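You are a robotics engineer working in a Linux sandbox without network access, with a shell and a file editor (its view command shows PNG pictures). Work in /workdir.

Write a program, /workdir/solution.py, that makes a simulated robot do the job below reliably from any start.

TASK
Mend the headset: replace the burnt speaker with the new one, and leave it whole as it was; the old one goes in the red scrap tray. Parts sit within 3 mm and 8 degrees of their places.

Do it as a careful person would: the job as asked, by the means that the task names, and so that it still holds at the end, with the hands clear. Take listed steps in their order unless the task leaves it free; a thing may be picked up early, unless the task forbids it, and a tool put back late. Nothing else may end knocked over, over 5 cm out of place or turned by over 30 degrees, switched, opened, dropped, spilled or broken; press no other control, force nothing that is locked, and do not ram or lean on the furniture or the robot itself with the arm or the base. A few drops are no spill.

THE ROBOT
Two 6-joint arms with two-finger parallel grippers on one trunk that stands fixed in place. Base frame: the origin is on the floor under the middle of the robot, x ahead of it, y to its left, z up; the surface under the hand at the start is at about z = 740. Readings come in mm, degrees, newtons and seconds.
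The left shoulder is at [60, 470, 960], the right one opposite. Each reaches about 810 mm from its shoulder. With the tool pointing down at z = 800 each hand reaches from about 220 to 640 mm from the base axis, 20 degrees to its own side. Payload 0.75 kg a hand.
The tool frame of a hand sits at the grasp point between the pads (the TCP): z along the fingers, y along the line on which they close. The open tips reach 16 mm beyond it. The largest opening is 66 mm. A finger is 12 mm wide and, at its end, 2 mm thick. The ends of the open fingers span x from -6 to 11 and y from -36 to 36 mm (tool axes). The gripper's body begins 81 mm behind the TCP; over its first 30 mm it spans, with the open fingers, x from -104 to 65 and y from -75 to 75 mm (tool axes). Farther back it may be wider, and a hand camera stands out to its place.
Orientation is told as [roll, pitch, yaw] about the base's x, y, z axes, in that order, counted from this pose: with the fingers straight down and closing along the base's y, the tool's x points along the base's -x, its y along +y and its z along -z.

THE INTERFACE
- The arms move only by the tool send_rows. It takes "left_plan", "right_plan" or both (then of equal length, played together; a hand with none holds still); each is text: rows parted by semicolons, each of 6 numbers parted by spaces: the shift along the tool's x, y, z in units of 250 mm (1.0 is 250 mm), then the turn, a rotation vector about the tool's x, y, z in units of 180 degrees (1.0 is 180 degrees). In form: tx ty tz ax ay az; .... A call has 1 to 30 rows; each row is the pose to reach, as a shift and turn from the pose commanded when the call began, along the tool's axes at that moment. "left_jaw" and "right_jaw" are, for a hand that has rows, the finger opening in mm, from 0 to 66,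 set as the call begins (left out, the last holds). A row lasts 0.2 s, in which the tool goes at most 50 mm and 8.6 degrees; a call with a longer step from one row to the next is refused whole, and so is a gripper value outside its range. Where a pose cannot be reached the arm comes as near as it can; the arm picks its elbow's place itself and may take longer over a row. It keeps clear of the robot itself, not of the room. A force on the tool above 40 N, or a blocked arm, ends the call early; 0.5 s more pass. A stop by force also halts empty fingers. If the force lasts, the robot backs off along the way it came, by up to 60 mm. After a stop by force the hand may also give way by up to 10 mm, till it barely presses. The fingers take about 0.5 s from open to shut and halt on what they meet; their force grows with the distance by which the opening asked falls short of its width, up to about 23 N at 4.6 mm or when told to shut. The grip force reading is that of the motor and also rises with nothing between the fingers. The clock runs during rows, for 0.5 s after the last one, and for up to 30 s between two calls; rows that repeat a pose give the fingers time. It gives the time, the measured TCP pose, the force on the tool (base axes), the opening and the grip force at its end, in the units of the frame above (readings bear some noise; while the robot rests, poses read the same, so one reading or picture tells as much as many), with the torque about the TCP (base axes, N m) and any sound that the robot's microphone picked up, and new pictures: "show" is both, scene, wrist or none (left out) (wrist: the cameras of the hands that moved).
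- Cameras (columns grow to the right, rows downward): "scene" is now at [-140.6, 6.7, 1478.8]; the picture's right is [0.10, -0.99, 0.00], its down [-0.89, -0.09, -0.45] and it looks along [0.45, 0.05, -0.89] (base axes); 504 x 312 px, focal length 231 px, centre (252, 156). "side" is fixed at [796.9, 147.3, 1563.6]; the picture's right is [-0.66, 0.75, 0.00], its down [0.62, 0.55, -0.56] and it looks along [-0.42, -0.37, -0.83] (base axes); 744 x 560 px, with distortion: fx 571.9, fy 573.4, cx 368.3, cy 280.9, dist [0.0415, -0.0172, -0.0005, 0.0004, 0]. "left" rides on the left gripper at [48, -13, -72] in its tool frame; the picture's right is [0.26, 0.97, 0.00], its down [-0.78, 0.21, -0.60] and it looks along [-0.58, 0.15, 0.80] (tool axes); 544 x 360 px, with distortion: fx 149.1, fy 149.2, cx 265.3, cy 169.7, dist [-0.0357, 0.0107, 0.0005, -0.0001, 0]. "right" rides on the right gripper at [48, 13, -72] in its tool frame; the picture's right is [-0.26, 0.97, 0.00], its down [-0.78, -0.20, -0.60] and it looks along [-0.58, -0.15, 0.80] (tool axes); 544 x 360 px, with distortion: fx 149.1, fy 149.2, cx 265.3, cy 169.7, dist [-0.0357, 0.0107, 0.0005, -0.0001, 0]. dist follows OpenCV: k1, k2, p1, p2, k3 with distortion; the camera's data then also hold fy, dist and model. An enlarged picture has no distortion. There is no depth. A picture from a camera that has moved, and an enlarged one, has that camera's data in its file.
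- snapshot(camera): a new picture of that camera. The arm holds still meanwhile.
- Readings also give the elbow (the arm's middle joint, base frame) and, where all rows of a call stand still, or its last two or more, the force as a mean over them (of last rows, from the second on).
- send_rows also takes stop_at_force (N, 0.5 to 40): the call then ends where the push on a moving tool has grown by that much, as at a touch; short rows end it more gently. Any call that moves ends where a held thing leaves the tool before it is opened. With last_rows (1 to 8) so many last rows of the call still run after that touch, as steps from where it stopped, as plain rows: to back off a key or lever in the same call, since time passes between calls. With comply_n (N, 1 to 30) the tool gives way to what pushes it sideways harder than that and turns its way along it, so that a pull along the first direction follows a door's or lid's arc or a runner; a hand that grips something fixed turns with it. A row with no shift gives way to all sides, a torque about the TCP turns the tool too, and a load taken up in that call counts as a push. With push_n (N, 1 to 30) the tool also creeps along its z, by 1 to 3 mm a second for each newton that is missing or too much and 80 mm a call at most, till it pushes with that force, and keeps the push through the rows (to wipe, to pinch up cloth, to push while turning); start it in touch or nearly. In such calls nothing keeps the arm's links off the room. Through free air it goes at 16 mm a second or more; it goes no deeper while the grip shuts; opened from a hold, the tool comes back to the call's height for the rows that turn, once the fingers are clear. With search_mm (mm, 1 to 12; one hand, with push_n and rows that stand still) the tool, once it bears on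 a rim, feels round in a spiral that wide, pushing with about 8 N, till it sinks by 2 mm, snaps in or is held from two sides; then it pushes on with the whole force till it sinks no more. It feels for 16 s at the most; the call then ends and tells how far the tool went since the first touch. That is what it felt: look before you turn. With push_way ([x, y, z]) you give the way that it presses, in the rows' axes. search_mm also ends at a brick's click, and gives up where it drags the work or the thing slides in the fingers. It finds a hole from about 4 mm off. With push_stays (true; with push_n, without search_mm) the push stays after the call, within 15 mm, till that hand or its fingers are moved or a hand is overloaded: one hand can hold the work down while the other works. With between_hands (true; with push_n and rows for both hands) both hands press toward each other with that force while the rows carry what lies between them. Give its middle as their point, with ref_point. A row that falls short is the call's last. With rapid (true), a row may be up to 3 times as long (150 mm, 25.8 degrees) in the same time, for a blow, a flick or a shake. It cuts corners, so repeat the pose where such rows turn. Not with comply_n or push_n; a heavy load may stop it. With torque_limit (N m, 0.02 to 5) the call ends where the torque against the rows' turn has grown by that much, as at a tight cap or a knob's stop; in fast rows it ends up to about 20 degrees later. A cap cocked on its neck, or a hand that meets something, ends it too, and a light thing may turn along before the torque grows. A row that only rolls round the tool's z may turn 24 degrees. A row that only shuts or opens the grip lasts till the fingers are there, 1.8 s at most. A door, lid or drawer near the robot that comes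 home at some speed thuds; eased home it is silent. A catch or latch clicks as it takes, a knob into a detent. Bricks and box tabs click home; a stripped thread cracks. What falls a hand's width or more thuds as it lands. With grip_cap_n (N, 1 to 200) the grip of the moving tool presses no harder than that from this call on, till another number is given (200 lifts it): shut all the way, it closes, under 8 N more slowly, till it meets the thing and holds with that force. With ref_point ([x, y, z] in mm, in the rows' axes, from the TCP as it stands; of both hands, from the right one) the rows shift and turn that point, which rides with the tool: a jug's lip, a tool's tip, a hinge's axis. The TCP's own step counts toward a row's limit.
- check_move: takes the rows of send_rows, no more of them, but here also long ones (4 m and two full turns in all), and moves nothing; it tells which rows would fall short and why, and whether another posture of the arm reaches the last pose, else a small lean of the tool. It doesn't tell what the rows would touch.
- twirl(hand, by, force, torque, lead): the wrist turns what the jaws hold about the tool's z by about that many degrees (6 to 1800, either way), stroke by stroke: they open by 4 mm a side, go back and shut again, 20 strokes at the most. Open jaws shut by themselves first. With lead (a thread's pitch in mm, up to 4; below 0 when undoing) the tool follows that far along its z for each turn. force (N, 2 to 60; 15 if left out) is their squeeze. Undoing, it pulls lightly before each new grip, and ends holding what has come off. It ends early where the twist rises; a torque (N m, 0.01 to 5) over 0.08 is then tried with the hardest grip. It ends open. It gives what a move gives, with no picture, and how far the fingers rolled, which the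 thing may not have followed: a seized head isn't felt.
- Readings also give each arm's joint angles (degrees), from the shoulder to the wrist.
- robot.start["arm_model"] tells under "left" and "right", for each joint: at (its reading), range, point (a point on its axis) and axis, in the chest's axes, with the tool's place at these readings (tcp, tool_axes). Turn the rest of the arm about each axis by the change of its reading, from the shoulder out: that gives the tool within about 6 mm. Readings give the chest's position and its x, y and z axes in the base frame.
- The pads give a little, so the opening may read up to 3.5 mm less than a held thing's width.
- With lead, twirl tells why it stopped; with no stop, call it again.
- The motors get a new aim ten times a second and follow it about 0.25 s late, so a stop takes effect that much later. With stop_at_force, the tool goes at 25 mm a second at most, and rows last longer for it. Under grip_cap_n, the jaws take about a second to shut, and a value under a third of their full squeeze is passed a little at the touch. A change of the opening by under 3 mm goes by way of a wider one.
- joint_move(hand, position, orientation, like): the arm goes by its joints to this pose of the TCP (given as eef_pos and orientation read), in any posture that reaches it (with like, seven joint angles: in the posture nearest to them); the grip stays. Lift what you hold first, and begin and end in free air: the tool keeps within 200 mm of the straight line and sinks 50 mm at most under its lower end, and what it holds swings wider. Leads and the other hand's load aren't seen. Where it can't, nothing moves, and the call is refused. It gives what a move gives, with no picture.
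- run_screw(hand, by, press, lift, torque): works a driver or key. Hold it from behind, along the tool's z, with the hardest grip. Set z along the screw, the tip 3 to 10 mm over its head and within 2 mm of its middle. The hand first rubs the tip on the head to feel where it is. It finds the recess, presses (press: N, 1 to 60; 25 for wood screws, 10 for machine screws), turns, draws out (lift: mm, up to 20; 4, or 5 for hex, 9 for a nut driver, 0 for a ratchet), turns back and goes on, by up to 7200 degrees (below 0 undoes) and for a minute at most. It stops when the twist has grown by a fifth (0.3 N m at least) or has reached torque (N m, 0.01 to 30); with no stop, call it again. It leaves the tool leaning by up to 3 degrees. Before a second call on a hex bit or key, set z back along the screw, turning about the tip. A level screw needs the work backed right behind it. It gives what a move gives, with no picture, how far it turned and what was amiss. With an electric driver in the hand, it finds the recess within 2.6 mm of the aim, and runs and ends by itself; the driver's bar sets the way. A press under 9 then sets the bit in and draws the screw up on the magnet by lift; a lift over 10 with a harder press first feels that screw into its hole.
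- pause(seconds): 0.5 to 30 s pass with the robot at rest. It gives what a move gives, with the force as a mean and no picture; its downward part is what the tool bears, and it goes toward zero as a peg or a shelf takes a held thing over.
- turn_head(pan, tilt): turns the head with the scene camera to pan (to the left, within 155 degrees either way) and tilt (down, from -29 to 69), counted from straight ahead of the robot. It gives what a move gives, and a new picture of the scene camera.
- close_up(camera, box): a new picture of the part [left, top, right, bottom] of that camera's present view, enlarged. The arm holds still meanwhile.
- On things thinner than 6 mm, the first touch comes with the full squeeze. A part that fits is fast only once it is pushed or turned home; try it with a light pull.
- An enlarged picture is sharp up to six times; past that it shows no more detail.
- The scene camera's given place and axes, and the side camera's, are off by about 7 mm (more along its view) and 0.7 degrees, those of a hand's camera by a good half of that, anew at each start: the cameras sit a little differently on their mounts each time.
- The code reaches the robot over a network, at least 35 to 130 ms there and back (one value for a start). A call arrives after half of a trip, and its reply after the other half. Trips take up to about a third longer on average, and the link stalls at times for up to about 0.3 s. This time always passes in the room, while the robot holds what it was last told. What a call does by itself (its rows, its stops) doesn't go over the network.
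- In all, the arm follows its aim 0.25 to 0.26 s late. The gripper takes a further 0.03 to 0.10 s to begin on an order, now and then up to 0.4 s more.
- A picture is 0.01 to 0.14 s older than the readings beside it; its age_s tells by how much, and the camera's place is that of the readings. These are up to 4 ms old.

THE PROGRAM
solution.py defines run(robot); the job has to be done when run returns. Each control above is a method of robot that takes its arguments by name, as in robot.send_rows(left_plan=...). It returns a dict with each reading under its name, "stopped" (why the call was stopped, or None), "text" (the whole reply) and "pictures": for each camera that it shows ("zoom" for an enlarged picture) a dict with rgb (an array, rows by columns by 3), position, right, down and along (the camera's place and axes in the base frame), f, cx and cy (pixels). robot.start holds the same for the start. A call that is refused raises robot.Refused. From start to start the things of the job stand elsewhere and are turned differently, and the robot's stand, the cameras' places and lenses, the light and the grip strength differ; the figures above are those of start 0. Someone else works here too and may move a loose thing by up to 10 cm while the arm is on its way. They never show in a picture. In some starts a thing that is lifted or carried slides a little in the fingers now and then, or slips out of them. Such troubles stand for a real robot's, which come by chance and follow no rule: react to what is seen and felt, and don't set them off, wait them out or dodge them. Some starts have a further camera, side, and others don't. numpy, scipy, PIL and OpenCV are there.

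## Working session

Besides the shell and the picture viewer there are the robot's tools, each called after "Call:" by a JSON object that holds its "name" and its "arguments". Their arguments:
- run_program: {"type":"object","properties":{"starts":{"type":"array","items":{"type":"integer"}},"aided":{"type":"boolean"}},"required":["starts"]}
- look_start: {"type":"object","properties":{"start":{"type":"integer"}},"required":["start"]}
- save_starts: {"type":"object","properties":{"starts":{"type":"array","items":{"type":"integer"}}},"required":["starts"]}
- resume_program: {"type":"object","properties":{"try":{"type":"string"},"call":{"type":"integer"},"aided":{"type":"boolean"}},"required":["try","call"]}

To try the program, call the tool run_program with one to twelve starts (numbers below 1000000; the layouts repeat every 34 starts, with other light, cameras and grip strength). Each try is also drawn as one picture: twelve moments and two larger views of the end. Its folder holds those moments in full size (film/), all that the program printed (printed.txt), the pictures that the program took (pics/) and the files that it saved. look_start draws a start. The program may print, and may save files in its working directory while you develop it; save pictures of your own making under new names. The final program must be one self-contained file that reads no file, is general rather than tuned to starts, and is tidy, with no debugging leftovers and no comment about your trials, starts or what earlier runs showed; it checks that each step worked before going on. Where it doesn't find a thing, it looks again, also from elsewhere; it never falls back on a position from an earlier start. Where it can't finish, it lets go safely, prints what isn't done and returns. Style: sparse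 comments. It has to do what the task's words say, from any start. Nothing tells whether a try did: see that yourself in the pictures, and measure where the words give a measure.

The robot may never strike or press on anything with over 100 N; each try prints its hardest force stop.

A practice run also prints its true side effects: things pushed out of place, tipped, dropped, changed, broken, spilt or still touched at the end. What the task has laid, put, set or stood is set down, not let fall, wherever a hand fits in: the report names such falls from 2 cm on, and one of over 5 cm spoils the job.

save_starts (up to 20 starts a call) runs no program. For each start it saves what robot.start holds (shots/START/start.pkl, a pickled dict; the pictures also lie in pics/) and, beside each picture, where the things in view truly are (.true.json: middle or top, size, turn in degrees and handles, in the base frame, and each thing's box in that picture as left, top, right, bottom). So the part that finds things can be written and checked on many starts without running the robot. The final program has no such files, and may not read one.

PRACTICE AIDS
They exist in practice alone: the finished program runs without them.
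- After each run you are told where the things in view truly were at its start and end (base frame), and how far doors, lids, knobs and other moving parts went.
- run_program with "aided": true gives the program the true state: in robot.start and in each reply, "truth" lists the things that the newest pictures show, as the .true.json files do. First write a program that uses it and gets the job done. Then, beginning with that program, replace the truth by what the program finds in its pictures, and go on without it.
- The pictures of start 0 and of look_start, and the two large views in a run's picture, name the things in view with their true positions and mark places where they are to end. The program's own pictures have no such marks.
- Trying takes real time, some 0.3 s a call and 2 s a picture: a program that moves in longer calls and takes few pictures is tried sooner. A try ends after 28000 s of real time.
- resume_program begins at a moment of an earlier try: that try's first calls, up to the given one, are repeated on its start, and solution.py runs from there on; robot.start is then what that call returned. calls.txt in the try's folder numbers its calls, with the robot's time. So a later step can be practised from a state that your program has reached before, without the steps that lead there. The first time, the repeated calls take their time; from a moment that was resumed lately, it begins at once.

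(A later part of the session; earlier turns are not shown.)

```bash
cd /workdir && sed -n 481,960p src/f_job.py
```

```text
        caught = part.snaps and norm(part.pose.p - self.seat(part).p) < 7
        if caught or part.where == 'rack':
            p, R = hand.pose()
            # A hard pull cocks the part, so a fresh grip is tried before a harder pull.
            part.tugs += caught
            if not self.work(hand, Pose(p + (20 if caught else 10) * UP, R), 1, np.clip(6 + 3 * part.tugs, 11, 20)):
                hand.go(p + UP, R, straight=True)
                raise Lost
            heights = [5]
        else:
            heights = [8] if loose else [4, 9, 15]
        part.where = 'hand'
        self.rise(hand, heights)
        return hand, grip.goal

    def release(self, hand, part):
        self.holding = None
        hand.grip(part.opening - 3)
        self.rise(hand, [5, part.height / 2 - part.hold + 14])

    def see_held(self, hand, view):
        """Measure how the part sits in the fingers."""
        part, local = self.holding, view.within(hand.pose())
        if part in self.pins:
            # A pin stays midway between the fingers, but it slides and swivels there.
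            local.free = np.ones_like(local.free)
            for hull in FINGER:
                local.cover(on_finger(hull, np.sign(local.p[1]), hand.gap), 1)
            p, R = shifted(self.held, PIN_GRIP * UP)
            x = unit(np.cross((0, 1, 0), R[:, 2]))
            grip = Pose(p * (1, 0, 1), np.c_[x, (0, 1, 0), np.cross(x, (0, 1, 0))])
            local = local.within(grip)
            near, far = vec(.5, .25, 1.2, 1, 7, .1), vec(2.5, .25, 3, 1, 14, .1)
            held, share = settle(HELD_PIN, local, HERE, near, np.zeros(6))
            for doubt, grain in ((near, (.5, 1, .6, 90, 2, 90)), (far, (.8, 1, .8, 90, 3.5, 90))):
                if share < .85:
                    other = fit(HELD_PIN, local, HERE, doubt, grain=grain)
                    held, share = other if other[1] > share + .1 else (held, share)
            held = shifted(compose(grip, held), -PIN_GRIP * UP)
            held = Pose(held.p, swing(R[:, 2], held.R[:, 2]) @ R)
        else:
            turn = 1.5 if part is self.plate else .1
            held, share = fit(part.shape, local, self.held, (1.5, 1, 1.5, 2, 3, turn))
            if share < (.55 if part is self.pad else .75):
                held, share = max((held, share), fit(part.shape, local, self.held, (4, 2, 4, 4, 10, 3 * turn)),
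                                  key=lambda result: result[1])
        if share > .4:
            self.held = held
        self.check_hold(hand)

    def swivel(self):
        """How far the hand must lean for the held pin to be upright."""
        return bearing(-self.held.R[[2, 0], 2])

    def aim(self, hand, goal):
        """The pose of the hand that puts the held part on the goal, upright as far as the arm can."""
        part = self.holding
        R = goal.R if part is self.plate else swing(part.pose.R[:, 2], goal.R[:, 2]) @ part.pose.R
        foot = UP * part.height / 2
        for share in (1, .7, .4, 0):
            turned = rot(share * rotvec(R @ part.pose.R.T)) @ part.pose.R
            pose = compose(Pose(goal.p + (turned - R) @ foot, turned), inverse(self.held))
            if hand.solve(pose.p + (STAND_OFF + part.depth) * hand.slant(*pose), pose.R) is not None:
                break
        return pose

    def set_down(self, hand, goal):
        def above():
            return compose(Pose(goal.p + 20 * UP, goal.R), inverse(self.held))
        part = self.holding
        if self.swivel() > STEEP and part in self.pins or not hand.reaches(*above()):
            goal = Pose(goal.p, self.station(hand, goal.p).R @ self.held.R)
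        self.travel(hand, above())
        self.look(hand)
        self.see_held(hand, hand.zoom(part.rim(margin=8)))
        p, R = self.aim(hand, goal)
        hand.heard = ''
        for height in (17, 10):
            hand.go(p + height * hand.slant(p, R), R)
        hand.glide(p + 5 * UP - hand.pose().p)
        self.lower(hand, p[2] - 7)
        hand.glide(.3 * UP)
        part.pose, part.where = Pose(part.pose.p, goal.R), 'loose'
        self.release(hand, part)
        if not self.measure(hand, part):
            raise Lost

    def ease(self, hand, goal):
        """Turn a held pin about its axis if the arm then reaches the goal better; tells whether it did."""
        p, R = self.aim(hand, goal)
        angles = np.arange(-6, 7) * 10.
        turns = np.array([[rot([0, 0, angle]) for angle in angles]])
        p, R = goal.p + turns @ (p - goal.p), turns @ R
        cost = (strain(hand, p, R) + crowding(self.holding, p, R, self.blocks(self.holding)))[0] + abs(angles) / 20
        if cost.min() < cost[6] - 2:
            self.stand_off(hand, Pose(p[0, cost.argmin()] + 13 * UP, R[0, cost.argmin()]))
        return cost.min() < cost[6] - 2

    def insert(self, hand, goal, where):
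        """Put the held part into the cup or the rack; tells whether it went in, and was let go."""
        part, is_pin = self.holding, self.holding in self.pins
        goal_of, see = (self.slot, self.see_rack) if where == 'rack' else (
            self.seat, self.track_cup if part.radius > 30 else self.see_cup)
        catch = part.snaps and where == 'cup'
        clear = UP * (part.depth + 3)

        def judge(doubt=NARROW):
            """See the part and its goal in one picture."""
            self.check_hold(hand)
            view = hand.zoom(np.r_[part.rim(margin=4), part.rim(goal_of(part), 21 if is_pin else 51 - part.radius)])
            self.see_held(hand, view)
            return any(see(view, d, [(part.shape, part.pose)]) for d in (doubt, WIDE))

        def over():
            p, R = self.aim(hand, goal_of(part))
            return Pose(p + clear, R)

        def off():
            judge()
            return shifted(part.pose, -UP * part.height / 3).p - shifted(goal_of(part), -UP * part.height / 3).p

        def find_goal(*afresh):
            for high in afresh:
                self.look(hand, high)
                if judge(WIDE):
                    return
            raise Trouble('the %s is not to be seen in its place' % where)

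        self.stand_off(hand, compose(Pose(goal.p + clear, goal.R), inverse(self.held)))
        find_goal(False, True)
        if where == 'rack' and self.ease(hand, goal_of(part)):
            find_goal(False, True)
        for attempt in range(12 if is_pin else 6 if part is self.plate else 3):
            if attempt:
                self.rise(hand, [part.depth, part.depth + STAND_OFF])
                judge(2 * NARROW)
            if is_pin and self.swivel() > STEEP:
                return False
            # Later tries aim a little around the place that the pictures give.
            yaw = bearing(-hand.pose().R[:, 0])
            clear[:2] = (part.ahead * heading(yaw) + .5 * attempt ** .5 * heading(yaw + 43 + 137 * attempt))[:2]
            if not self.close_in(hand, over, part.within, judge):
                find_goal(True)
                if not self.close_in(hand, over, part.within, judge):
                    raise Trouble('the %s gets out of sight' % where)
            home = Pose(vec(*hand.pose(hand.landed).p[:2], (over().p - clear)[2]), hand.pose().R)
            if part is self.plate:
                self.lower(hand, home.p[2] + 1, 3, 3)
            else:
                short = self.lower(hand, home.p[2] - 1.5, 3, 6.5 if is_pin else 4) - 1.5
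            if 'snap' in hand.heard or part is self.pad:
                break
            if is_pin:
                # Held deep, a pin is in once the fingertips touch down.
                tips = hand.pose().p[2] - 5 * abs(home.R[2, 0]) - goal_of(part).p[2]
                inside = short < (6.5 if catch else 4) or short < 7 and tips < 2
            else:
                miss = off()
                inside = miss[2] < (part.depth - 2 if catch else 4 if part is self.plate else 2) and norm(miss[:2]) < 2.5
            if inside and catch:
                self.work(hand, Pose(home.p - 4 * UP, home.R), -1, 12)
                if is_pin and attempt < 4 and 'snap' not in hand.heard:
                    inside = hand.pose().p[2] - home.p[2] < 1.5
            if inside:
                break
        else:
            if is_pin or part is self.plate:
                self.rise(hand, [part.depth, part.depth + 10])
                return False
        for _ in range(3 * (part is self.plate)):
            if norm(miss[:2]) > .55:
                hand.glide(-.8 * miss * (1, 1, 0))
                miss = off()
        if part is self.gasket and angle_between(part.pose.R[:, 2], self.cup.R[:, 2]) > 4:
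            # It rides on the speaker's rim, and drops over it once it is moved toward its high side.
            hand.glide(1.3 * unit((self.cup.R - part.pose.R)[:, 2] * (1, 1, 0)))
        part.where, part.pose = where, goal_of(part)
        self.release(hand, part)
        return True

    def press(self, hand, part):
        """Press a part home with the fingertips."""
        R = hand.pose().R
        p = shifted(self.seat(part), UP * part.height / 2).p - R @ vec(4.5 * np.sign(-R[2, 0]), 0, 0)
        over = Pose(p + 9 * UP, R)
        self.stand_off(hand, over)
        hand.grip({self.pad: 66, self.screen: 30}.get(part, 0))
        self.close_in(hand, lambda: over, .8)
        self.lower(hand, p[2])
        self.work(hand, Pose(p - 4 * UP, R), -1, 24 if part in self.pins else 16)
        self.rise(hand, [6, 18])
        hand.grip(part.opening)

    def secure(self, hand, part):
        """Press a part till its catch takes; tells whether that was the last thing heard."""
        def fast():
            return sounds.rfind('snap') > sounds.rfind('pop')
        sounds = hand.heard
        # The pad's catch may let go as the hand eases off, so the pad is pressed till it stays silent.
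        for _ in range(4):
            if fast() and part is not self.pad:
                break
            self.press(hand, part)
            sounds += hand.heard
            if not hand.heard:
                break
        return fast()

    def seated(self, hand, part, slack, fast=False):
        """Whether the part is fast, or a close picture shows it in its place; if not, it counts as loose."""
        view = hand.zoom(part.rim(margin=26 if part in self.pins else max(52 - part.radius, 12)))
        part.where = 'loose'
        shape = PIN[:2] if part in self.pins else PAD_ON_CUP if part is self.pad else part.shape
        part.pose, share = fit(shape, view, part.pose, (1.5, 1.5, 2.5, 4, 4, 3 if part is self.plate else .1))
        front = [(shape, part.pose)]
        if part.radius > 30:
            self.track_cup(view, WIDE, front)
        elif any(self.see_cup(view, doubt, front) for doubt in (2 * NARROW, WIDE)):
            cradle = self.see_cradle(view, front)
            if cradle is not None:
                self.perch = self.cup.p - cradle
        p, R = compose(inverse(self.seat(part)), part.pose)
        aside = norm(p[:2]) + (.5 + .5 * abs(wrap(level(R)[1], 90))) * (part is self.plate)
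        fits = (share > .4 and aside < 2 + slack and p[2] < 1.5 + slack + part.snaps
                and angle_between(R[:, 2], UP) < 2.5 + slack + 4 * part.snaps)
        # Pad and screen look the same whether they are fast or not.
        if fast or fits and (part not in (self.pad, self.screen) or slack > .5):
            part.where = 'cup'
            self.set_cup(shifted(part.pose, -part.seat) if part is self.plate else self.cup)
        return part.where == 'cup'

    def inspect(self, part):
        hand = self.plan(part, self.seat(part)).hand or self.hands[0]
        self.travel(hand, self.station(hand, self.cup.p, 805))
        hand.grip(66)
        self.look(hand)
        return self.seated(hand, part, .3)

    # ------------------------------------------------------------ the steps

    def carry(self, part, goal_of, finish):
        """Take a part and finish with it, finding it again wherever it gets lost."""
        self.last_place = part.pose.p
        for attempt in range(16):
            try:
                if part.where == 'upset':
                    self.right(part)
                    if part.where == 'rack' and finish == self.to_rack:
                        return
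                elif finish(*self.pick(part, lambda goal=goal_of(): self.plan(part, goal))):
                    return
            except Lost:
                self.recover(part, attempt)
            except Trouble:
                if attempt > 5:
                    raise
                self.park()
                self.recover(part, attempt)
        raise Trouble('the %s does not stay in the fingers or in its place' % part.name)

    def park(self):
        """Set down what is held, on a free place."""
        for hand in self.hands:
            if hand.out and self.holding:
                with contextlib.suppress(Lost):
                    self.rise(hand, [10])
                    self.set_down(hand, self.parking(self.holding, [hand]))

    def recover(self, part, attempt):
        """Get the hand clear and look for the part again."""
        stays = part.where in ('cup', 'rack') and (self.holding or attempt % 2 == 0)
        self.misses += [self.approach] * bool(self.approach)
        opening, self.holding = (self.holding or part).opening, None
        hand = min(self.hands, key=lambda hand: (not hand.out, norm(hand.shoulder() - self.last_place)))
        if hand.gap < opening - 4:
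            hand.grip(opening)
        p, R = hand.pose()
        hand.go(vec(p[0], p[1], max(p[2], 835)), R, straight=True)
        hand.grip(66)
        if stays:
            part.pose = self.seat(part) if part.where == 'cup' else self.slot(part)
            self.look(hand)
        else:
            self.locate(part, hand)

    def topple(self, pin):
        """Bring a pin that stands on its head to a free place, and push it over."""
        goal = self.parking(pin, room=32)
        hand, goal = self.pick(pin, lambda: self.plan(pin, goal))
        self.set_down(hand, goal)
        hand.glide(-10 * UP)
        for _ in range(3):
            hand.glide(8 * hand.pose().R[:, 1])
        raise Lost

    def right(self, part):
        """Turn an upset part the right way up, or else lay it where that can be done."""
        upset = part.upset
        if upset.shape is FLIPPED_PIN:
            self.topple(upset)
        options = [(self.plan_swing(part, upset).cost, None, None)]
        forms = [upset] + [upset.like(width=19, opening=36, lie=90)] * (part in self.pins)
        for hands in (self.hands[:1], self.hands[1:], self.hands) * bool(options[0][0] > 10):
            for yaw in range(0, 360, 40):
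                goal = Pose(self.parking(upset, hands, 30).p, rot([0, 0, yaw]))
                after = min(self.plan_swing(part, upset.like(pose=goal)).cost, 40)
                options += [(self.plan(form, goal).cost + after + form.width / 3, form, goal) for form in forms]
        _, form, goal = min(options, key=lambda option: option[0])
        if form:
            self.set_down(*self.pick(form, lambda: self.plan(form, goal)))
            upset.pose = form.pose
            return
        hand, _ = self.pick(upset, lambda: self.plan_swing(part, upset))
        self.holding, self.held, part.where = part, compose(self.held, LAID), 'hand'
        self.to_rack(hand)

    def swing_up(self, hand):
        """Stand the held pin up: the board's far edge holds its tip while the hand draws back."""
        def look():
            self.see_held(hand, hand.zoom(self.holding.rim(margin=8)))
            return shifted(self.held, -9.5 * UP)
        edge = BOARD_MIDDLE + (BOARD_SIZE[0] / 2, 245 if hand.side == 'left' else -240, -3)
        R = tool(0, np.clip(self.swivel() - 42, 24, 36))
        self.stand_off(hand, Pose(edge + (18, 0, 12), R))
        self.look(hand)
        start = Pose(edge + (7, 0, 0) - R @ look().p, R)
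        self.close_in(hand, lambda: start, 1.5)
        hand.grip(0, 3)
        for _ in range(26):
            tip = compose(hand.pose(), look()).p
            if self.swivel() < 27 or tip[0] < edge[0] - 8:
                break
            hand.glide(vec(-1.5, 0, np.clip((edge - tip)[2], -1, 2)))
        hand.grip(0, 25)
        hand.go(hand.pose().p + (4, 0, 0), R)
        self.rise(hand, [22])
        look()
        if not -5 < self.swivel() < 42:
            self.set_down(hand, self.parking(self.holding, [hand]))
            raise Lost

    def parking(self, part, hands=None, room=24):
        """A free place on the board that these hands reach well; if none are given, the hand that reaches the part."""
        spots = grid((BOARD_SIZE / 2 - max(part.radius, 20) - 8) // 10 * 10, (10, 10)) + BOARD_MIDDLE[:2]
        blocks = np.r_[self.blocks(part), [(0, 0, 50, 0), (*LABEL[:2], 25, 0), (*RACK[:2] - (0, 40), 40, 0),
                                           (*RACK[:2] + (0, 40), 40, 0), (*self.tray[:2], 62, 0)]]
        free = (np.linalg.norm(spots[:, None] - blocks[:, :2], axis=-1) - blocks[:, 2]).min(1) - part.radius

        def far(hand, P):
            return ((np.linalg.norm(P - hand.shoulder()[:2], axis=-1) - 530 + 15 * (room - 24)).clip(0) / 30) ** 2
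        if hands:
            cost = sum(far(hand, spots) for hand in hands)
        else:
            cost = np.min([far(hand, part.pose.p[:2]) + far(hand, spots) for hand in self.hands], 0)
        origin, axes = self.hands[0].board
        cost = cost + ((BEAM_X + 115 - origin[0] - spots @ axes[0, :2]).clip(0) / 20) ** 2
        best = spots[(cost + np.linalg.norm(spots, axis=1) / 60 + ((room - free).clip(0) / 3) ** 2).argmin()]
        return Pose(vec(*best, BOARD_Z + part.height / 2), rot([0, 0, level(part.pose.R)[1]]))

    def lay_aside(self, part):
        def finish(hand, goal):
            self.set_down(hand, goal)
            return True
        self.carry(part, lambda: self.parking(part), finish)

    def rack_pins(self):
        costs = np.zeros((4, 4))
        for k, pin in enumerate(self.pins):
            blocks = self.blocks(pin)
            here = efforts(self.hands, pin, pin.pose, blocks)
            for hole in range(4):
                self.slots[pin] = hole
                there = efforts(self.hands, pin, self.slot(pin), blocks)
                costs[k, hole] = (here.min(-1) + there.min(-1)).min()
        order = min(itertools.permutations(range(4)), key=lambda holes: (costs[range(4), holes] ** 2).sum())
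        self.slots = dict(zip(self.pins, order))
        for pin in self.pins:
            self.carry(pin, lambda: self.slot(pin), self.to_rack)

    def to_rack(self, hand, goal=None):
        def facing():
            turn = bearing(self.slot(pin).p - hand.shoulder()) - bearing(-hand.pose().R[:, 0])
            return Pose(self.slot(pin).p, rot([0, 0, level(pin.pose.R)[1] + turn]))
        pin = self.holding
        inside = self.swivel() <= STEEP and self.insert(hand, goal or facing(), 'rack')
        if not inside and self.swivel() > STEEP:
            self.swing_up(hand)
            inside = self.insert(hand, facing(), 'rack')
        if not inside:
            self.set_down(hand, self.parking(pin, [hand]))
            return False
        if not self.measure(hand, pin):
            pin.where = 'loose'
            raise Lost
        return True

    def scrap(self, part):
        def goal_of():
            return Pose(self.tray + UP * part.height / 2, np.eye(3))

        def finish(hand, goal):
            for _ in range(3):
                self.travel(hand, compose(Pose(goal_of().p + 35 * UP, goal.R), inverse(self.held)))
                tray, _ = find_tray(self.look(hand), self.tray[:2], (130, 130))
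                if tray is None:
                    raise Trouble('the scrap tray is gone')
                moved_by, self.tray = norm(tray - self.tray), tray
                if moved_by < 12:
                    break
            self.set_down(hand, Pose(goal_of().p, goal.R))
            return norm((part.pose.p - self.tray)[:2]) < 28
        self.carry(part, goal_of, finish)

    def put_back(self, part):
        def finish(hand, goal):
            if self.insert(hand, goal, 'cup'):
                self.seated(hand, part, .2 * attempt, part.snaps and self.secure(hand, part))
            elif part in self.pins:
                self.to_rack(hand)
            else:
                self.set_down(hand, self.parking(part, [hand]))
            return True
        for attempt in range(6):
            self.carry(part, lambda: self.seat(part), finish)
            if part.where == 'cup':
                return
            if part is self.plate or part is self.gasket and attempt:
                self.clear_cup(part)
            elif part.where == 'rack' and all(pin.where == 'rack' for pin in self.pins):
                self.clear_cup(self.plate)
                self.put_back(self.plate)
        raise Trouble('the %s does not go into its place' % part.name)

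    def clear_cup(self, part):
        """Lay the part aside, and see to it that the one under it sits right."""
        if norm((part.pose.p - self.cup.p)[:2]) < 45 + part.radius:
            self.lay_aside(part)
        under = self.gasket if part is self.plate else self.new
        if not self.inspect(under):
            self.put_back(under)

    def steps(self):
        yield 'find the headset, the tray and the new speaker', self.survey
        for part in (self.pad, self.screen):
            yield 'take off the ' + part.name, lambda part=part: self.lay_aside(part)
        yield 'pull the pins', self.rack_pins
        for part in (self.plate, self.gasket):
            yield 'take off the ' + part.name, lambda part=part: self.lay_aside(part)
        yield 'put the burnt speaker in the tray', lambda: self.scrap(self.old)
        for part in (self.new, self.gasket, self.plate, *self.pins[::-1], self.screen, self.pad):
            yield 'fit the ' + part.name, lambda part=part: self.put_back(part)

    def let_go(self):
        with contextlib.suppress(Trouble):
            self.park()
        for hand in self.hands:
            if hand.out and self.holding:
                hand.grip(60)
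        try:
            self.withdraw()
        except Trouble as trouble:
            print('The hand is not clear: %s.' % trouble)


def run(robot):
    job = Job(robot)
    steps = list(job.steps())
    try:
        while steps:
            steps[0][1]()
            steps.pop(0)
    except Trouble as trouble:
        print('Stopped: %s. Not done: %s.' % (trouble, '; '.join(name for name, _ in steps)))
    job.let_go()
```

```bash
cd /workdir && cat src/e_plan.py; cat src/c_hand.py; cat ls.sh; cat inj_all.py
```

```text
# ---------------------------------------------------------------- choosing a grip

class Part:
    """A part of the headset. Its pose is that of its middle, which seat counts from the cup's face.

    It goes in by depth, from within so much of a point that is ahead of its place, as seen from the hand.
    The fingers open to opening, and take it with their tips hold over its middle.
    A match with a picture is fair or good by the share of edges found. Its forms stand in for it while it is upset.
    """
    snaps, spins, within, ahead, turns = False, False, .8, 0, (0,)
    tone, fair, good, forms, lie = 0, .54, .83, (), None

    def __init__(self, name, shape, radius, height, seat, depth, width, opening, hold, **traits):
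        self.name, self.shape, self.radius, self.height, self.seat, self.depth = name, shape, radius, height, seat, depth
        self.width, self.opening, self.hold = width, opening, hold
        self.pose, self.where, self.tugs, self.upset = Pose(UP * CUP_Z + seat, np.eye(3)), 'cup', 0, None
        vars(self).update(traits)

    def like(self, **traits):
        other = copy.copy(self)
        vars(other).update(traits)
        return other

    def turned(self, pose):
        return [Pose(pose.p, pose.R @ rot([0, 0, turn])) for turn in self.turns]

    def doubt(self, aside):
        return vec(aside, aside, 3, 8, 8, 15 if len(self.turns) > 1 else .1)

    def rim(self, pose=None, margin=0):
        p, R = pose or self.pose
        return np.concatenate([SPOKES[::6] * (self.radius + margin) + UP * s * self.height / 2
                               for s in (-1, 1)]) @ R.T + p

    def block(self):
        return [*self.pose.p[:2], self.radius, self.rim()[:, 2].max()]


CUP_Z = 767.
BEAM_X, BEAM_Z = 177., 833.
YAWS = np.arange(0, 360, 10)
LEANS = np.arange(-24, 37, 4)
Grip = collections.namedtuple('Grip', 'cost hand held goal')


def hand_points(gap):
    points = [(65, y, -88) for y in (-30, 0, 30)] + [(-104, y, -97) for y in (-40, 0, 40)]
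    points += [(x, y, -97) for x in (-30, 30) for y in (-75, 75)]
    for d in (0, 3, 6, 9, 14, 22, 32, 44, 56):
        section = [(4.9 + .2 * d, 0), (-4.9 - .36 * d, 0), (0, 0), (4.9 + .2 * d, 2 + .44 * d),
                   (-4.9 - .36 * d, 2 + .44 * d), (0, 2 + .44 * d)]
        points += [(x, s * (gap / 2 + y), -d) for x, y in section for s in (-1, 1)]
    return np.array(points, float)


def holds(part):
    """Ways to hold a level part: the fingertips' places and turns about its middle (kind by yaw), and their costs."""
    is_pin = part.shape is PIN
    sides = (-36, 36) if part.radius > 40 else (0,) if part.lie is None else (0, -2.5, 2.5)
    p, R, cost = [], [], []
    for lean, side, ahead in itertools.product(LEANS, sides, (-3, -1.5, 0, 1.5, 3, 4.5) if is_pin else (0,)):
        sin, cos = np.sin(np.radians(lean)), np.cos(np.radians(lean))
        off_pad = abs(ahead * cos - 3 * sin) * is_pin
        if off_pad < 3.6:
            p.append(vec(ahead, side, part.hold + 3.5 * abs(sin) * (not is_pin)))
            R.append(tool(0, lean))
            cost.append(((lean - (16 if is_pin else 4)) / 14) ** 2 + (off_pad / 1.8) ** 2 + abs(side) * (part.radius < 40))
    turns = np.array([rot([0, 0, yaw]) for yaw in YAWS])
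    return np.einsum('yij,kj->kyi', turns, p), np.einsum('yij,kjl->kyil', turns, R), np.array(cost)[:, None]


def crowding(part, p, R, blocks):
    """The cost of how near the hand comes to other things in these poses."""
    points = np.concatenate([hand_points(part.opening), hand_points(part.width)[12:40]])
    P = (p[..., None, :] + points @ np.swapaxes(R, -1, -2)).astype(np.float32)
    low = (P[..., 2] - ground(P)).min(-1)
    clear = np.full(p.shape[:-1], 9.)
    for x, y, radius, top in blocks[np.linalg.norm(blocks[:, :2] - p[0, 0, :2], axis=1) < blocks[:, 2] + 170]:
        gap = np.maximum(np.hypot(P[..., 0] - x, P[..., 1] - y) - radius, 2 * (P[..., 2] - top))
        clear = np.minimum(clear, gap.min(-1))
    return ((4 - clear).clip(0) / 1.7) ** 2 + 30 * (1 - clear).clip(0) + 30 * (.3 - low).clip(0)


def strain(hand, p, R):
    """The cost of these poses to the arm: a long reach, a wrist twisted far or hardly bent, the robot's beam near."""
    body = (p[..., None, :] + hand_points(0)[:10] @ np.swapaxes(R, -1, -2)) @ hand.board.R.T + hand.board.p
    clear = np.maximum(body[..., 0] - BEAM_X, body[..., 2] - BEAM_Z).min(-1)
    arm = p - R[..., 2] * WRIST - hand.shoulder()
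    reach = np.linalg.norm(arm, axis=-1)
    twist = np.degrees(np.arccos((unit(arm[..., :2]) * -unit(R[..., :2, 0])).sum(-1).clip(-1, 1)))
    pitch = np.arcsin(arm[..., 2:] / reach[..., None]) - np.arccos((reach[..., None] / ARM).clip(0, 1))
    forearm = unit(arm * (1, 1, 0)) * np.cos(pitch) + UP * np.sin(pitch)
    bend = np.degrees(np.arccos((forearm * R[..., 2]).sum(-1).clip(-1, 1)))
    return (((reach - 540).clip(0) / 18) ** 2 + 3 * (reach - 588).clip(0) + (twist / 90) ** 2 + (twist - 150).clip(0)
            + ((32 - bend).clip(0) / 6) ** 2 + ((30 - clear).clip(0) / 6) ** 2)


def efforts(hands, part, pose, blocks):
    """For each hand, the cost of each hold on the part in this pose."""
    p, R, cost = holds(part)
    tilt = level(pose.R)[0]
    p, R = p @ tilt.T + pose.p, tilt @ R
    slant = np.degrees(np.arccos(-R[..., 2, 2].clip(-1, 1)))
    cost = cost / 2 + crowding(part, p, R, blocks) + ((slant - 25).clip(0) / 8) ** 2 + (8 * R[..., 2, 1]) ** 2
    return np.array([cost + strain(hand, p, R) for hand in hands])


def askew(part, period):
    """For a part that must be taken one way, the cost of each yaw of the hand."""
    return 0 if part.lie is None else (wrap(YAWS - level(part.pose.R)[1] - part.lie, period) / 9) ** 2


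def choose(hands, part, goal, here, there):
    """The cheapest grip that suits both ends of a carry; the goal is turned to suit it, if the part spins."""
    p, R, _ = holds(part)
    yaw = level(part.pose.R)[1]
    turns = wrap(YAWS) if part.spins else [wrap(level(goal.R)[1] - yaw)]
    total = np.stack([here + np.roll(there, -int(round(turn / 10)), -1) + abs(turn) / 120 for turn in turns], -1)
    for index in np.argsort(total, axis=None)[:60]:
        h, kind, k, t = np.unravel_index(index, total.shape)
        held = inverse(compose(Pose(np.zeros(3), rot([0, 0, -yaw])), Pose(p[kind, k], R[kind, k])))
        end = Pose(goal.p, level(goal.R)[0] @ rot([0, 0, yaw + turns[t]]))
        if all(hands[h].solve(*compose(pose, inverse(held))) is not None for pose in (part.pose, end)):
            return Grip(total[h, kind, k, t], hands[h], held, end)
    return Grip(np.inf, None, None, None)


# ---------------------------------------------------------------- the arms

JOINTS = [0, 1, 3, 4, 5, 6]
SAG = vec(0, 1.27, .43, 0, .04, .03)
PLAY = vec(.12, .93, .38, .12, .17, .1)
STILL = vec(.04, .05, .1, .12, .12, .15)
STIFFNESS = vec(43, 265, 227, 78, 37, 10.4)
TIP = vec(4.2, 0, 16)
ARM, WRIST = 606., 216.
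PICTURE_AGE = .25
AGREED = .55
ARM_DOUBT, BOARD_DOUBT = vec(.3, .3, .5, .5, .5, .5, 1, 1, 1), vec(1.5, .3, .5, .5, .5, .5, 12, 12, 1)
FINGER = [np.array(hull, float) for hull in (
    [(4.9, 0, 0), (-4.9, 0, 0), (4.9, 2, 0), (-4.9, 2, 0), (15, 26, -53), (16, 5, -54), (-25, 5, -56), (-24, 26, -54)],
    [(15, 6, -52), (15, 24, -53), (21, 5, -61), (23, 27, -61), (23, 6, -68), (23, 27, -70), (-28, 5, -59),
     (-23, 14, -103)],
    [(17, 11, -73), (17, 23, -65), (-23, 11, -72), (24, 5, -93), (7, 39, -93), (-25, 4, -96), (-25, 4, -59)])]


def on_finger(points, side, gap):
    return np.array(points, float) * (1, side, 1) + (0, side * gap / 2, 0)


def finger_edges(gap, camera_y):
    parts = []
    for s in (-1, 1):
        a, b, c, d, e = on_finger([(5.31, 2.91, -2), (8.94, 10.7, -20), (4.88, 0, 0), (-4.85, 0, 0), (-12, 1.9, -20)],
                                  s, gap)
        parts.append(segment(a, b, (1, s, .3), 20))
        if gap / 2 - s * camera_y > 8:
            parts += [segment(c, d, (0, -s, 0), 12)[2:-2], segment(d, e, (0, -s, 0), 20)[2:]]
    return np.concatenate(parts)


class Hand:
    """An arm with soft, sticky joints. Its poses are those of the point between the fingertips."""

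    def __init__(self, robot, side):
        self.robot, self.side = robot, side
        start = robot.start
        model = start['arm_model'][side]
        self.zero = np.array(model['at'])[JOINTS]
        self.points = np.array(model['point'])[JOINTS] + start['chest position']
        self.axes = unit(np.array(model['axis'])[JOINTS])
        self.limits = np.array(model['range'])[JOINTS]
        self.tcp = np.array(model['tcp']) + start['chest position'], orthonormal(np.transpose(model['tool_axes']))
        self.board = HERE
        self.error = np.zeros(9)
        self.cov = np.diag(vec(1.5, 1.5, 2.5, 2.5, 3, 2.5, 10, 10, 6) ** 2)
        # A joint rests at its command plus its sag, less its play in the way it last moved.
        self.sag = SAG
        self.heard, self.out, self.known, self.dropped = '', True, False, False
        self.read(start)
        p, R, _ = self.chain(self.q)
        self.lens = View(start['pictures'][side])
        self.told_places, self.told_axes = [R.T @ (self.lens.p - p)], R.T @ self.lens.R
        self.mount, self.gain = (self.told_places[0] - TIP, self.told_axes), self.lens.gain
        self.command = self.landed = self.q_seen = self.q

    def chain(self, q):
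        R, t, axes, points = np.eye(3), np.zeros(3), [], []
        for axis, point, angle in zip(self.axes, self.points, q - self.zero):
            axes.append(R @ axis)
            points.append(R @ point + t)
            turn = rot(axis * angle)
            t, R = t + R @ (point - turn @ point), R @ turn
        p = R @ self.tcp[0] + t
        J = np.r_[np.radians(np.cross(axes, p - np.array(points))).T, np.transpose(axes)]
        return p, R @ self.tcp[1], J

    def read(self, reply):
        self.reply, self.fresh = reply, True
        self.dropped |= 'left the tool' in (reply.get('stopped') or '')
        self.gap = reply[self.side + '_finger_gap']
        self.heard += ' '.join(line for line in reply.get('text', '').split('\n') if line.startswith('heard'))
        q = np.array(reply[self.side + '_joint angles'])[JOINTS]
        R = Rotation.from_euler('xyz', reply[self.side + '_orientation'], degrees=True).as_matrix() @ DOWN
        self.sense(q, reply[self.side + '_eef_pos'], R)

    def sense(self, q, p, R):
        p0, R0, J = self.chain(q)
        self.q = q + np.linalg.solve(J.T @ J + 1e-3 * np.eye(6), J.T @ np.r_[p - p0, rotvec(R @ R0.T)])

    def pose(self, q=None, error=None):
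        error = self.error if error is None else error
        p, R, _ = self.chain((self.q if q is None else q) + error[:6])
        origin, axes = self.board
        return Pose(axes.T @ (p + R @ TIP + error[6:] - origin), axes.T @ R)

    def shoulder(self):
        origin, axes = self.board
        return axes.T @ (self.points[1] - origin)

    def solve(self, p, R):
        """The joint readings at which the fingertips are there, or None."""
        origin, axes = self.board
        R = axes @ R
        p = axes @ p + origin - self.error[6:] - R @ TIP
        for q in (self.q + self.error[:6], vec(*self.zero[:5], 0)):
            for _ in range(40):
                p0, R0, J = self.chain(q)
                miss = np.r_[p - p0, rotvec(R @ R0.T)]
                if abs(miss).max() < 1e-3:
                    q = wrap(q - self.error[:6])
                    inside = (q > self.limits[:, 0] + 3).all() and (q < self.limits[:, 1] - 3).all()
                    if inside and q[2] > 17 and abs(q[3]) < 100 and q[4] > 10:
                        return q
                    break
                step = np.linalg.solve(J.T @ J + 1e-4 * np.eye(6), J.T @ miss)
                q = q + step * min(1, 15 / abs(step).max())
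                q[2] = max(q[2], 13 + self.error[2])
        return None

    def reach(self, p, R):
        """Like solve, but the tool may lean a little toward or away from the shoulder to get there."""
        across = np.cross(unit((p - self.shoulder()) * (1, 1, 0)), UP)
        for lean in (0, 2, -2, 4, -4, 7, -7, 11, -11, 16, -16, 22):
            q = self.solve(p, rot(lean * across) @ R)
            if q is not None:
                return q
        raise Trouble('the %s arm cannot reach %s' % (self.side, p.round()))

    def reaches(self, p, R):
        with contextlib.suppress(Trouble):
            return self.reach(p, R) is not None

    def drive(self, command):
        p, R, _ = self.chain(command)
        angles = Rotation.from_matrix(R @ DOWN).as_euler('xyz', degrees=True)
        try:
            reply = self.robot.joint_move(hand=self.side, position=p.tolist(), orientation=angles.tolist(),
                                          like=np.insert(command, 2, 0).tolist())
        except self.robot.Refused:
            p0, R0, _ = self.chain(self.command)
            row = np.r_[R0.T @ (p - p0) / 250, rotvec(R0.T @ R) / 180]
            count = int(max(norm(row[:3]) / .1, norm(row[3:]) / .04)) + 1
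            if count > 30:
                raise Trouble('the %s arm finds no way' % self.side)
            reply = self.rows(np.outer(np.arange(1, count + 1) / count, row))
        self.read(reply)
        self.command, self.landed = self.q - self.sag if reply['stopped'] else command, self.q

    def rows(self, rows, **options):
        options[self.side + '_plan'] = '; '.join(' '.join('%.6f' % v for v in row) for row in rows)
        return self.robot.send_rows(**options)

    def grip(self, gap, force=None, rows=4):
        options = {self.side + '_jaw': float(np.clip(gap, 0, 66))}
        if force:
            options['grip_cap_n'] = force
        self.read(self.rows(np.zeros((rows, 6)), **options))
        self.dropped = False

    def go(self, p, R, force=None, straight=False):
        """Move the fingertips there, leading each joint by its lag.

        With a force (on the fingertips, upward) the joints' yield to it is made up for; without, the lag is learnt.
        A straight move first takes up the joints' play.
        """
        q, start = self.reach(p, R), self.q
        way = np.sign(q - start) * (abs(q - start) > STILL)
        lead = way * PLAY - self.sag
        if force:
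            J = self.chain(q + self.error[:6])[2]
            lead = lead - J[2] * force * np.degrees(1) ** 2 / 1000 / STIFFNESS
        if straight and abs(start + lead - self.command)[:3].max() > .6:
            self.drive(start + lead - .2 * way * PLAY)
        self.drive(q + lead)
        if force is None and not self.reply['stopped'] and abs(q - start).max() < 8:
            self.sag = self.sag + .15 * (self.q - q).clip(-.5, .5) * (abs(self.q - start) > .2)
        return self.pose().p - p

    def glide(self, step, loaded=False):
        """Shift the command but keep its turn, since a new turn jolts the fingertips by a millimetre or two."""
        command = self.command
        p, R = self.pose(command).p + step, self.chain(command)[1]
        for _ in range(4):
            _, R0, J = self.chain(command)
            miss = np.r_[self.board.R @ (p - self.pose(command).p), rotvec(R @ R0.T)]
            command = command + np.linalg.solve(J, miss)
        # The shoulder has the most play, which is taken up if it is not leading already.
        way = np.sign(command[1] - self.command[1])
        slack = PLAY[1] - way * (self.command + self.sag - self.landed)[1]
        command[1] += way * slack * (slack > .65 and not loaded)
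        self.drive(command)

    def give(self):
        """How far the fingertips are pushed aside for each millimetre that they are pushed up."""
        J = self.board.R.T @ self.chain(self.q + self.error[:6])[2][:3]
        shift = J @ (J[2] / STIFFNESS)
        return shift / shift[2] - UP

    def slant(self, p, R):
        """A way up from this pose along which every joint keeps its direction, and so follows without play."""
        outward, q = unit((p - self.shoulder()) * (1, 1, 0)), self.solve(p, R)
        J = self.chain((self.q if q is None else q) + self.error[:6])[2]
        up, out = (np.linalg.solve(J, np.r_[self.board.R @ way, 0, 0, 0])[1] for way in (UP, outward))
        return UP + min(.25, .3 * abs(up / out)) * outward + .25 * np.cross(UP, outward)

    def picture(self, box=None):
        """A picture in the frame of the fingertips."""
        if self.fresh:
            time.sleep(PICTURE_AGE)
        if box is None:
            reply = self.robot.snapshot(camera=self.side)
        else:
            reply = self.robot.close_up(camera=self.side, box=[int(round(v)) for v in box])
        view = View(reply['pictures'][self.side]) if box is None else View(reply['pictures']['zoom'], self.gain)
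        self.gain = view.gain
        # The camera's told place is a reading of the arm too, once its offset from the noisy others is known.
        R = view.R @ self.told_axes.T
        if self.fresh:
            self.told_places.append(R.T @ (view.p - self.chain(self.q)[0]))
        self.sense(self.q, view.p - R @ np.median(self.told_places, 0), R)
        if self.fresh:
            self.landed, self.fresh = self.q, False
        view.p, view.R = self.mount
        for side in (-1, 1):
            for hull in FINGER:
                view.cover(on_finger(hull, side, self.gap))
        if box is None:
            view.free[int(.88 * view.size[1]):] = 0
        return view

    def calibrate(self):
        """Find the camera's place from the outline of the fingers."""
        middle = self.lens.at(*self.mount).project(vec(0, 0, -8))
        shots = []
        for gap in (18, 40, 66):
            self.grip(gap)
            shots.append((self.picture(np.r_[middle - (105, 65), middle + (105, 75)]), self.gap))
        p0, R0 = self.mount
        grid = np.stack(np.meshgrid(*[np.arange(-16, 16.1, 1.6)] * 3), -1).reshape(-1, 3)
        score = 0
        for view, gap in shots:
            dark = cv2.GaussianBlur(-np.log(view.rgb.max(2) + 20), (0, 0), 3)
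            edges = finger_edges(gap, p0[1])[::2]
            n = view.normals(edges)[1]
            uv = view.project(edges[None, :, 0] - grid[:, None])
            score = score + (sample(dark, uv - 4 * n) - sample(dark, uv + 4 * n)).clip(-1, .6).sum(1)
        x = np.r_[grid[score.argmax()], 0, 0, 0]
        for span in (8, 5, 3, 2):
            pairs = []
            for view, gap in shots:
                edges = finger_edges(gap, p0[1] + x[1])
                uv, n = view.at(p0 + x[:3], rot(x[3:]) @ R0).normals(edges)
                seen, drop = find_steps(-view.rgb.mean(2), uv, n, span)
                ok = (drop > 12) & (uv > 3).all(1) & (uv < view.size - 4).all(1)
                pairs.append((view, edges[ok, 0], seen[ok], n[ok]))

            def miss(y):
                return np.concatenate([((view.at(p0 + y[:3], rot(y[3:]) @ R0).project(P) - seen) * n).sum(1)
                                       for view, P, seen, n in pairs])
            x, _ = robust_fit(miss, x, 0 * x, np.diag(vec(8, 8, 8, .35, .35, .35) ** -2), span / 4)
        self.mount = p0 + x[:3], rot(x[3:]) @ R0
        return (abs(miss(x)) < .6).sum() > 150

    def in_board(self, view, error=None):
        p, R = self.pose(error=error)
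        return view.at(p + R @ self.mount[0], R @ self.mount[1])

    def look(self, blocks, load=None):
        """Take a picture and correct the hand's pose by the board in it; gives the view in the board's frame."""
        view = self.picture()
        if load is not None:
            view.cover(load)
        way = abs(self.q - self.q_seen)
        drift = np.r_[.05 + .1 * np.minimum(way, 1) + .008 * way, [.15 + .02 * way[:3].max()] * 3]
        self.cov, self.q_seen = self.cov + np.diag(drift ** 2), self.q.copy()

        def place(x):
            return self.in_board(view, x)

        def share(x, H, agree):
            return agree / max(len(board_edges(place(x), blocks)), 30 if self.known else 150)
        found = fit_board(place, blocks, self.error, self.error, np.linalg.inv(self.cov), (7, 4, 2.5, 2))
        # If little agrees, the arm may be farther off than thought, or the board may have moved.
        for doubt, least in ((ARM_DOUBT, 20), (BOARD_DOUBT, 55)):
            if share(*found) < .78 or not self.known:
                other = search_board(place, blocks, self.error, self.cov + np.diag(doubt ** 2))
                if other[2] > max(1.15 * found[2], least) and share(*other) > .7:
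                    found = other
        self.agree = share(*found)
        if self.agree > AGREED:
            self.error, self.cov, self.known = found[0], np.linalg.inv(found[1]), True
        return place(self.error)

    def zoom(self, P):
        """An enlarged picture of these points, in the board's frame."""
        return self.in_board(self.picture(self.in_board(self.lens).box(P)))
#!/bin/bash
# ls.sh RUN from to [grep -v pattern]
sed -n "$2,$3p" runs/$1/dev.txt | grep -v -E "${4:-ZZZ}" | sed -E 's/ +/ /g; s/ call [0-9]+//; s/ d \[[^]]*\]//' | cut -c1-125
import sys; sys.path.insert(0,'/workdir')
import devrun, numpy as np
from devrun import S, L, PS
PDISC,PPIN=.5,.1
def body(robot):
    job=S.Job(robot); devrun.STATE['cap']=2100
    rng=np.random.default_rng(int(abs(sum(robot.start['left_eef_pos'])*10)))
    st=dict(left=0,seen={},swings=0)
    carry=S.Job.carry
    def carry2(j,part,*a):
        st['seen'][part]=st['seen'].get(part,0)+1
        st['left']=rng.integers(1,11) if st['seen'][part]<3 and rng.random()<(PPIN if part in j.pins else PDISC) else 0
        return carry(j,part,*a)
    S.Job.carry=carry2
    dr=S.Hand.drive
    def drive(h,c):
        dr(h,c); p=job.holding
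        if p is not None and p.where=='hand' and st['left']:
            st['left']-=1
            if st['left']==0:
                L('INJECT',p.name,PS(S.compose(h.pose(),job.held)))
                h.read(h.rows(np.zeros((4,6)),**{h.side+'_jaw':min(66,p.width+8)})); h.read(h.rows(np.zeros((4,6)),**{h.side+'_jaw':0}))
    S.Hand.drive=drive
    swing=S.Job.swing_up; swivel=S.Job.swivel
    def swing2(j,h):
        st['swings']+=1
        if st['swings']>1: return swing(j,h)
        S.Job.swivel=lambda j:swivel(j)-30
        try: swing(j,h)
        finally: S.Job.swivel=swivel
        L('PARTIAL',swivel(j))
        if rng.random()<.5: swing(j,h)
    S.Job.swing_up=swing2
    try:
        for name,step in job.steps(): step()
    except S.Trouble as t: print('Stopped',t); L('TROUBLE',t)
    job.let_go()
def run(robot): devrun.main(robot,body)
```

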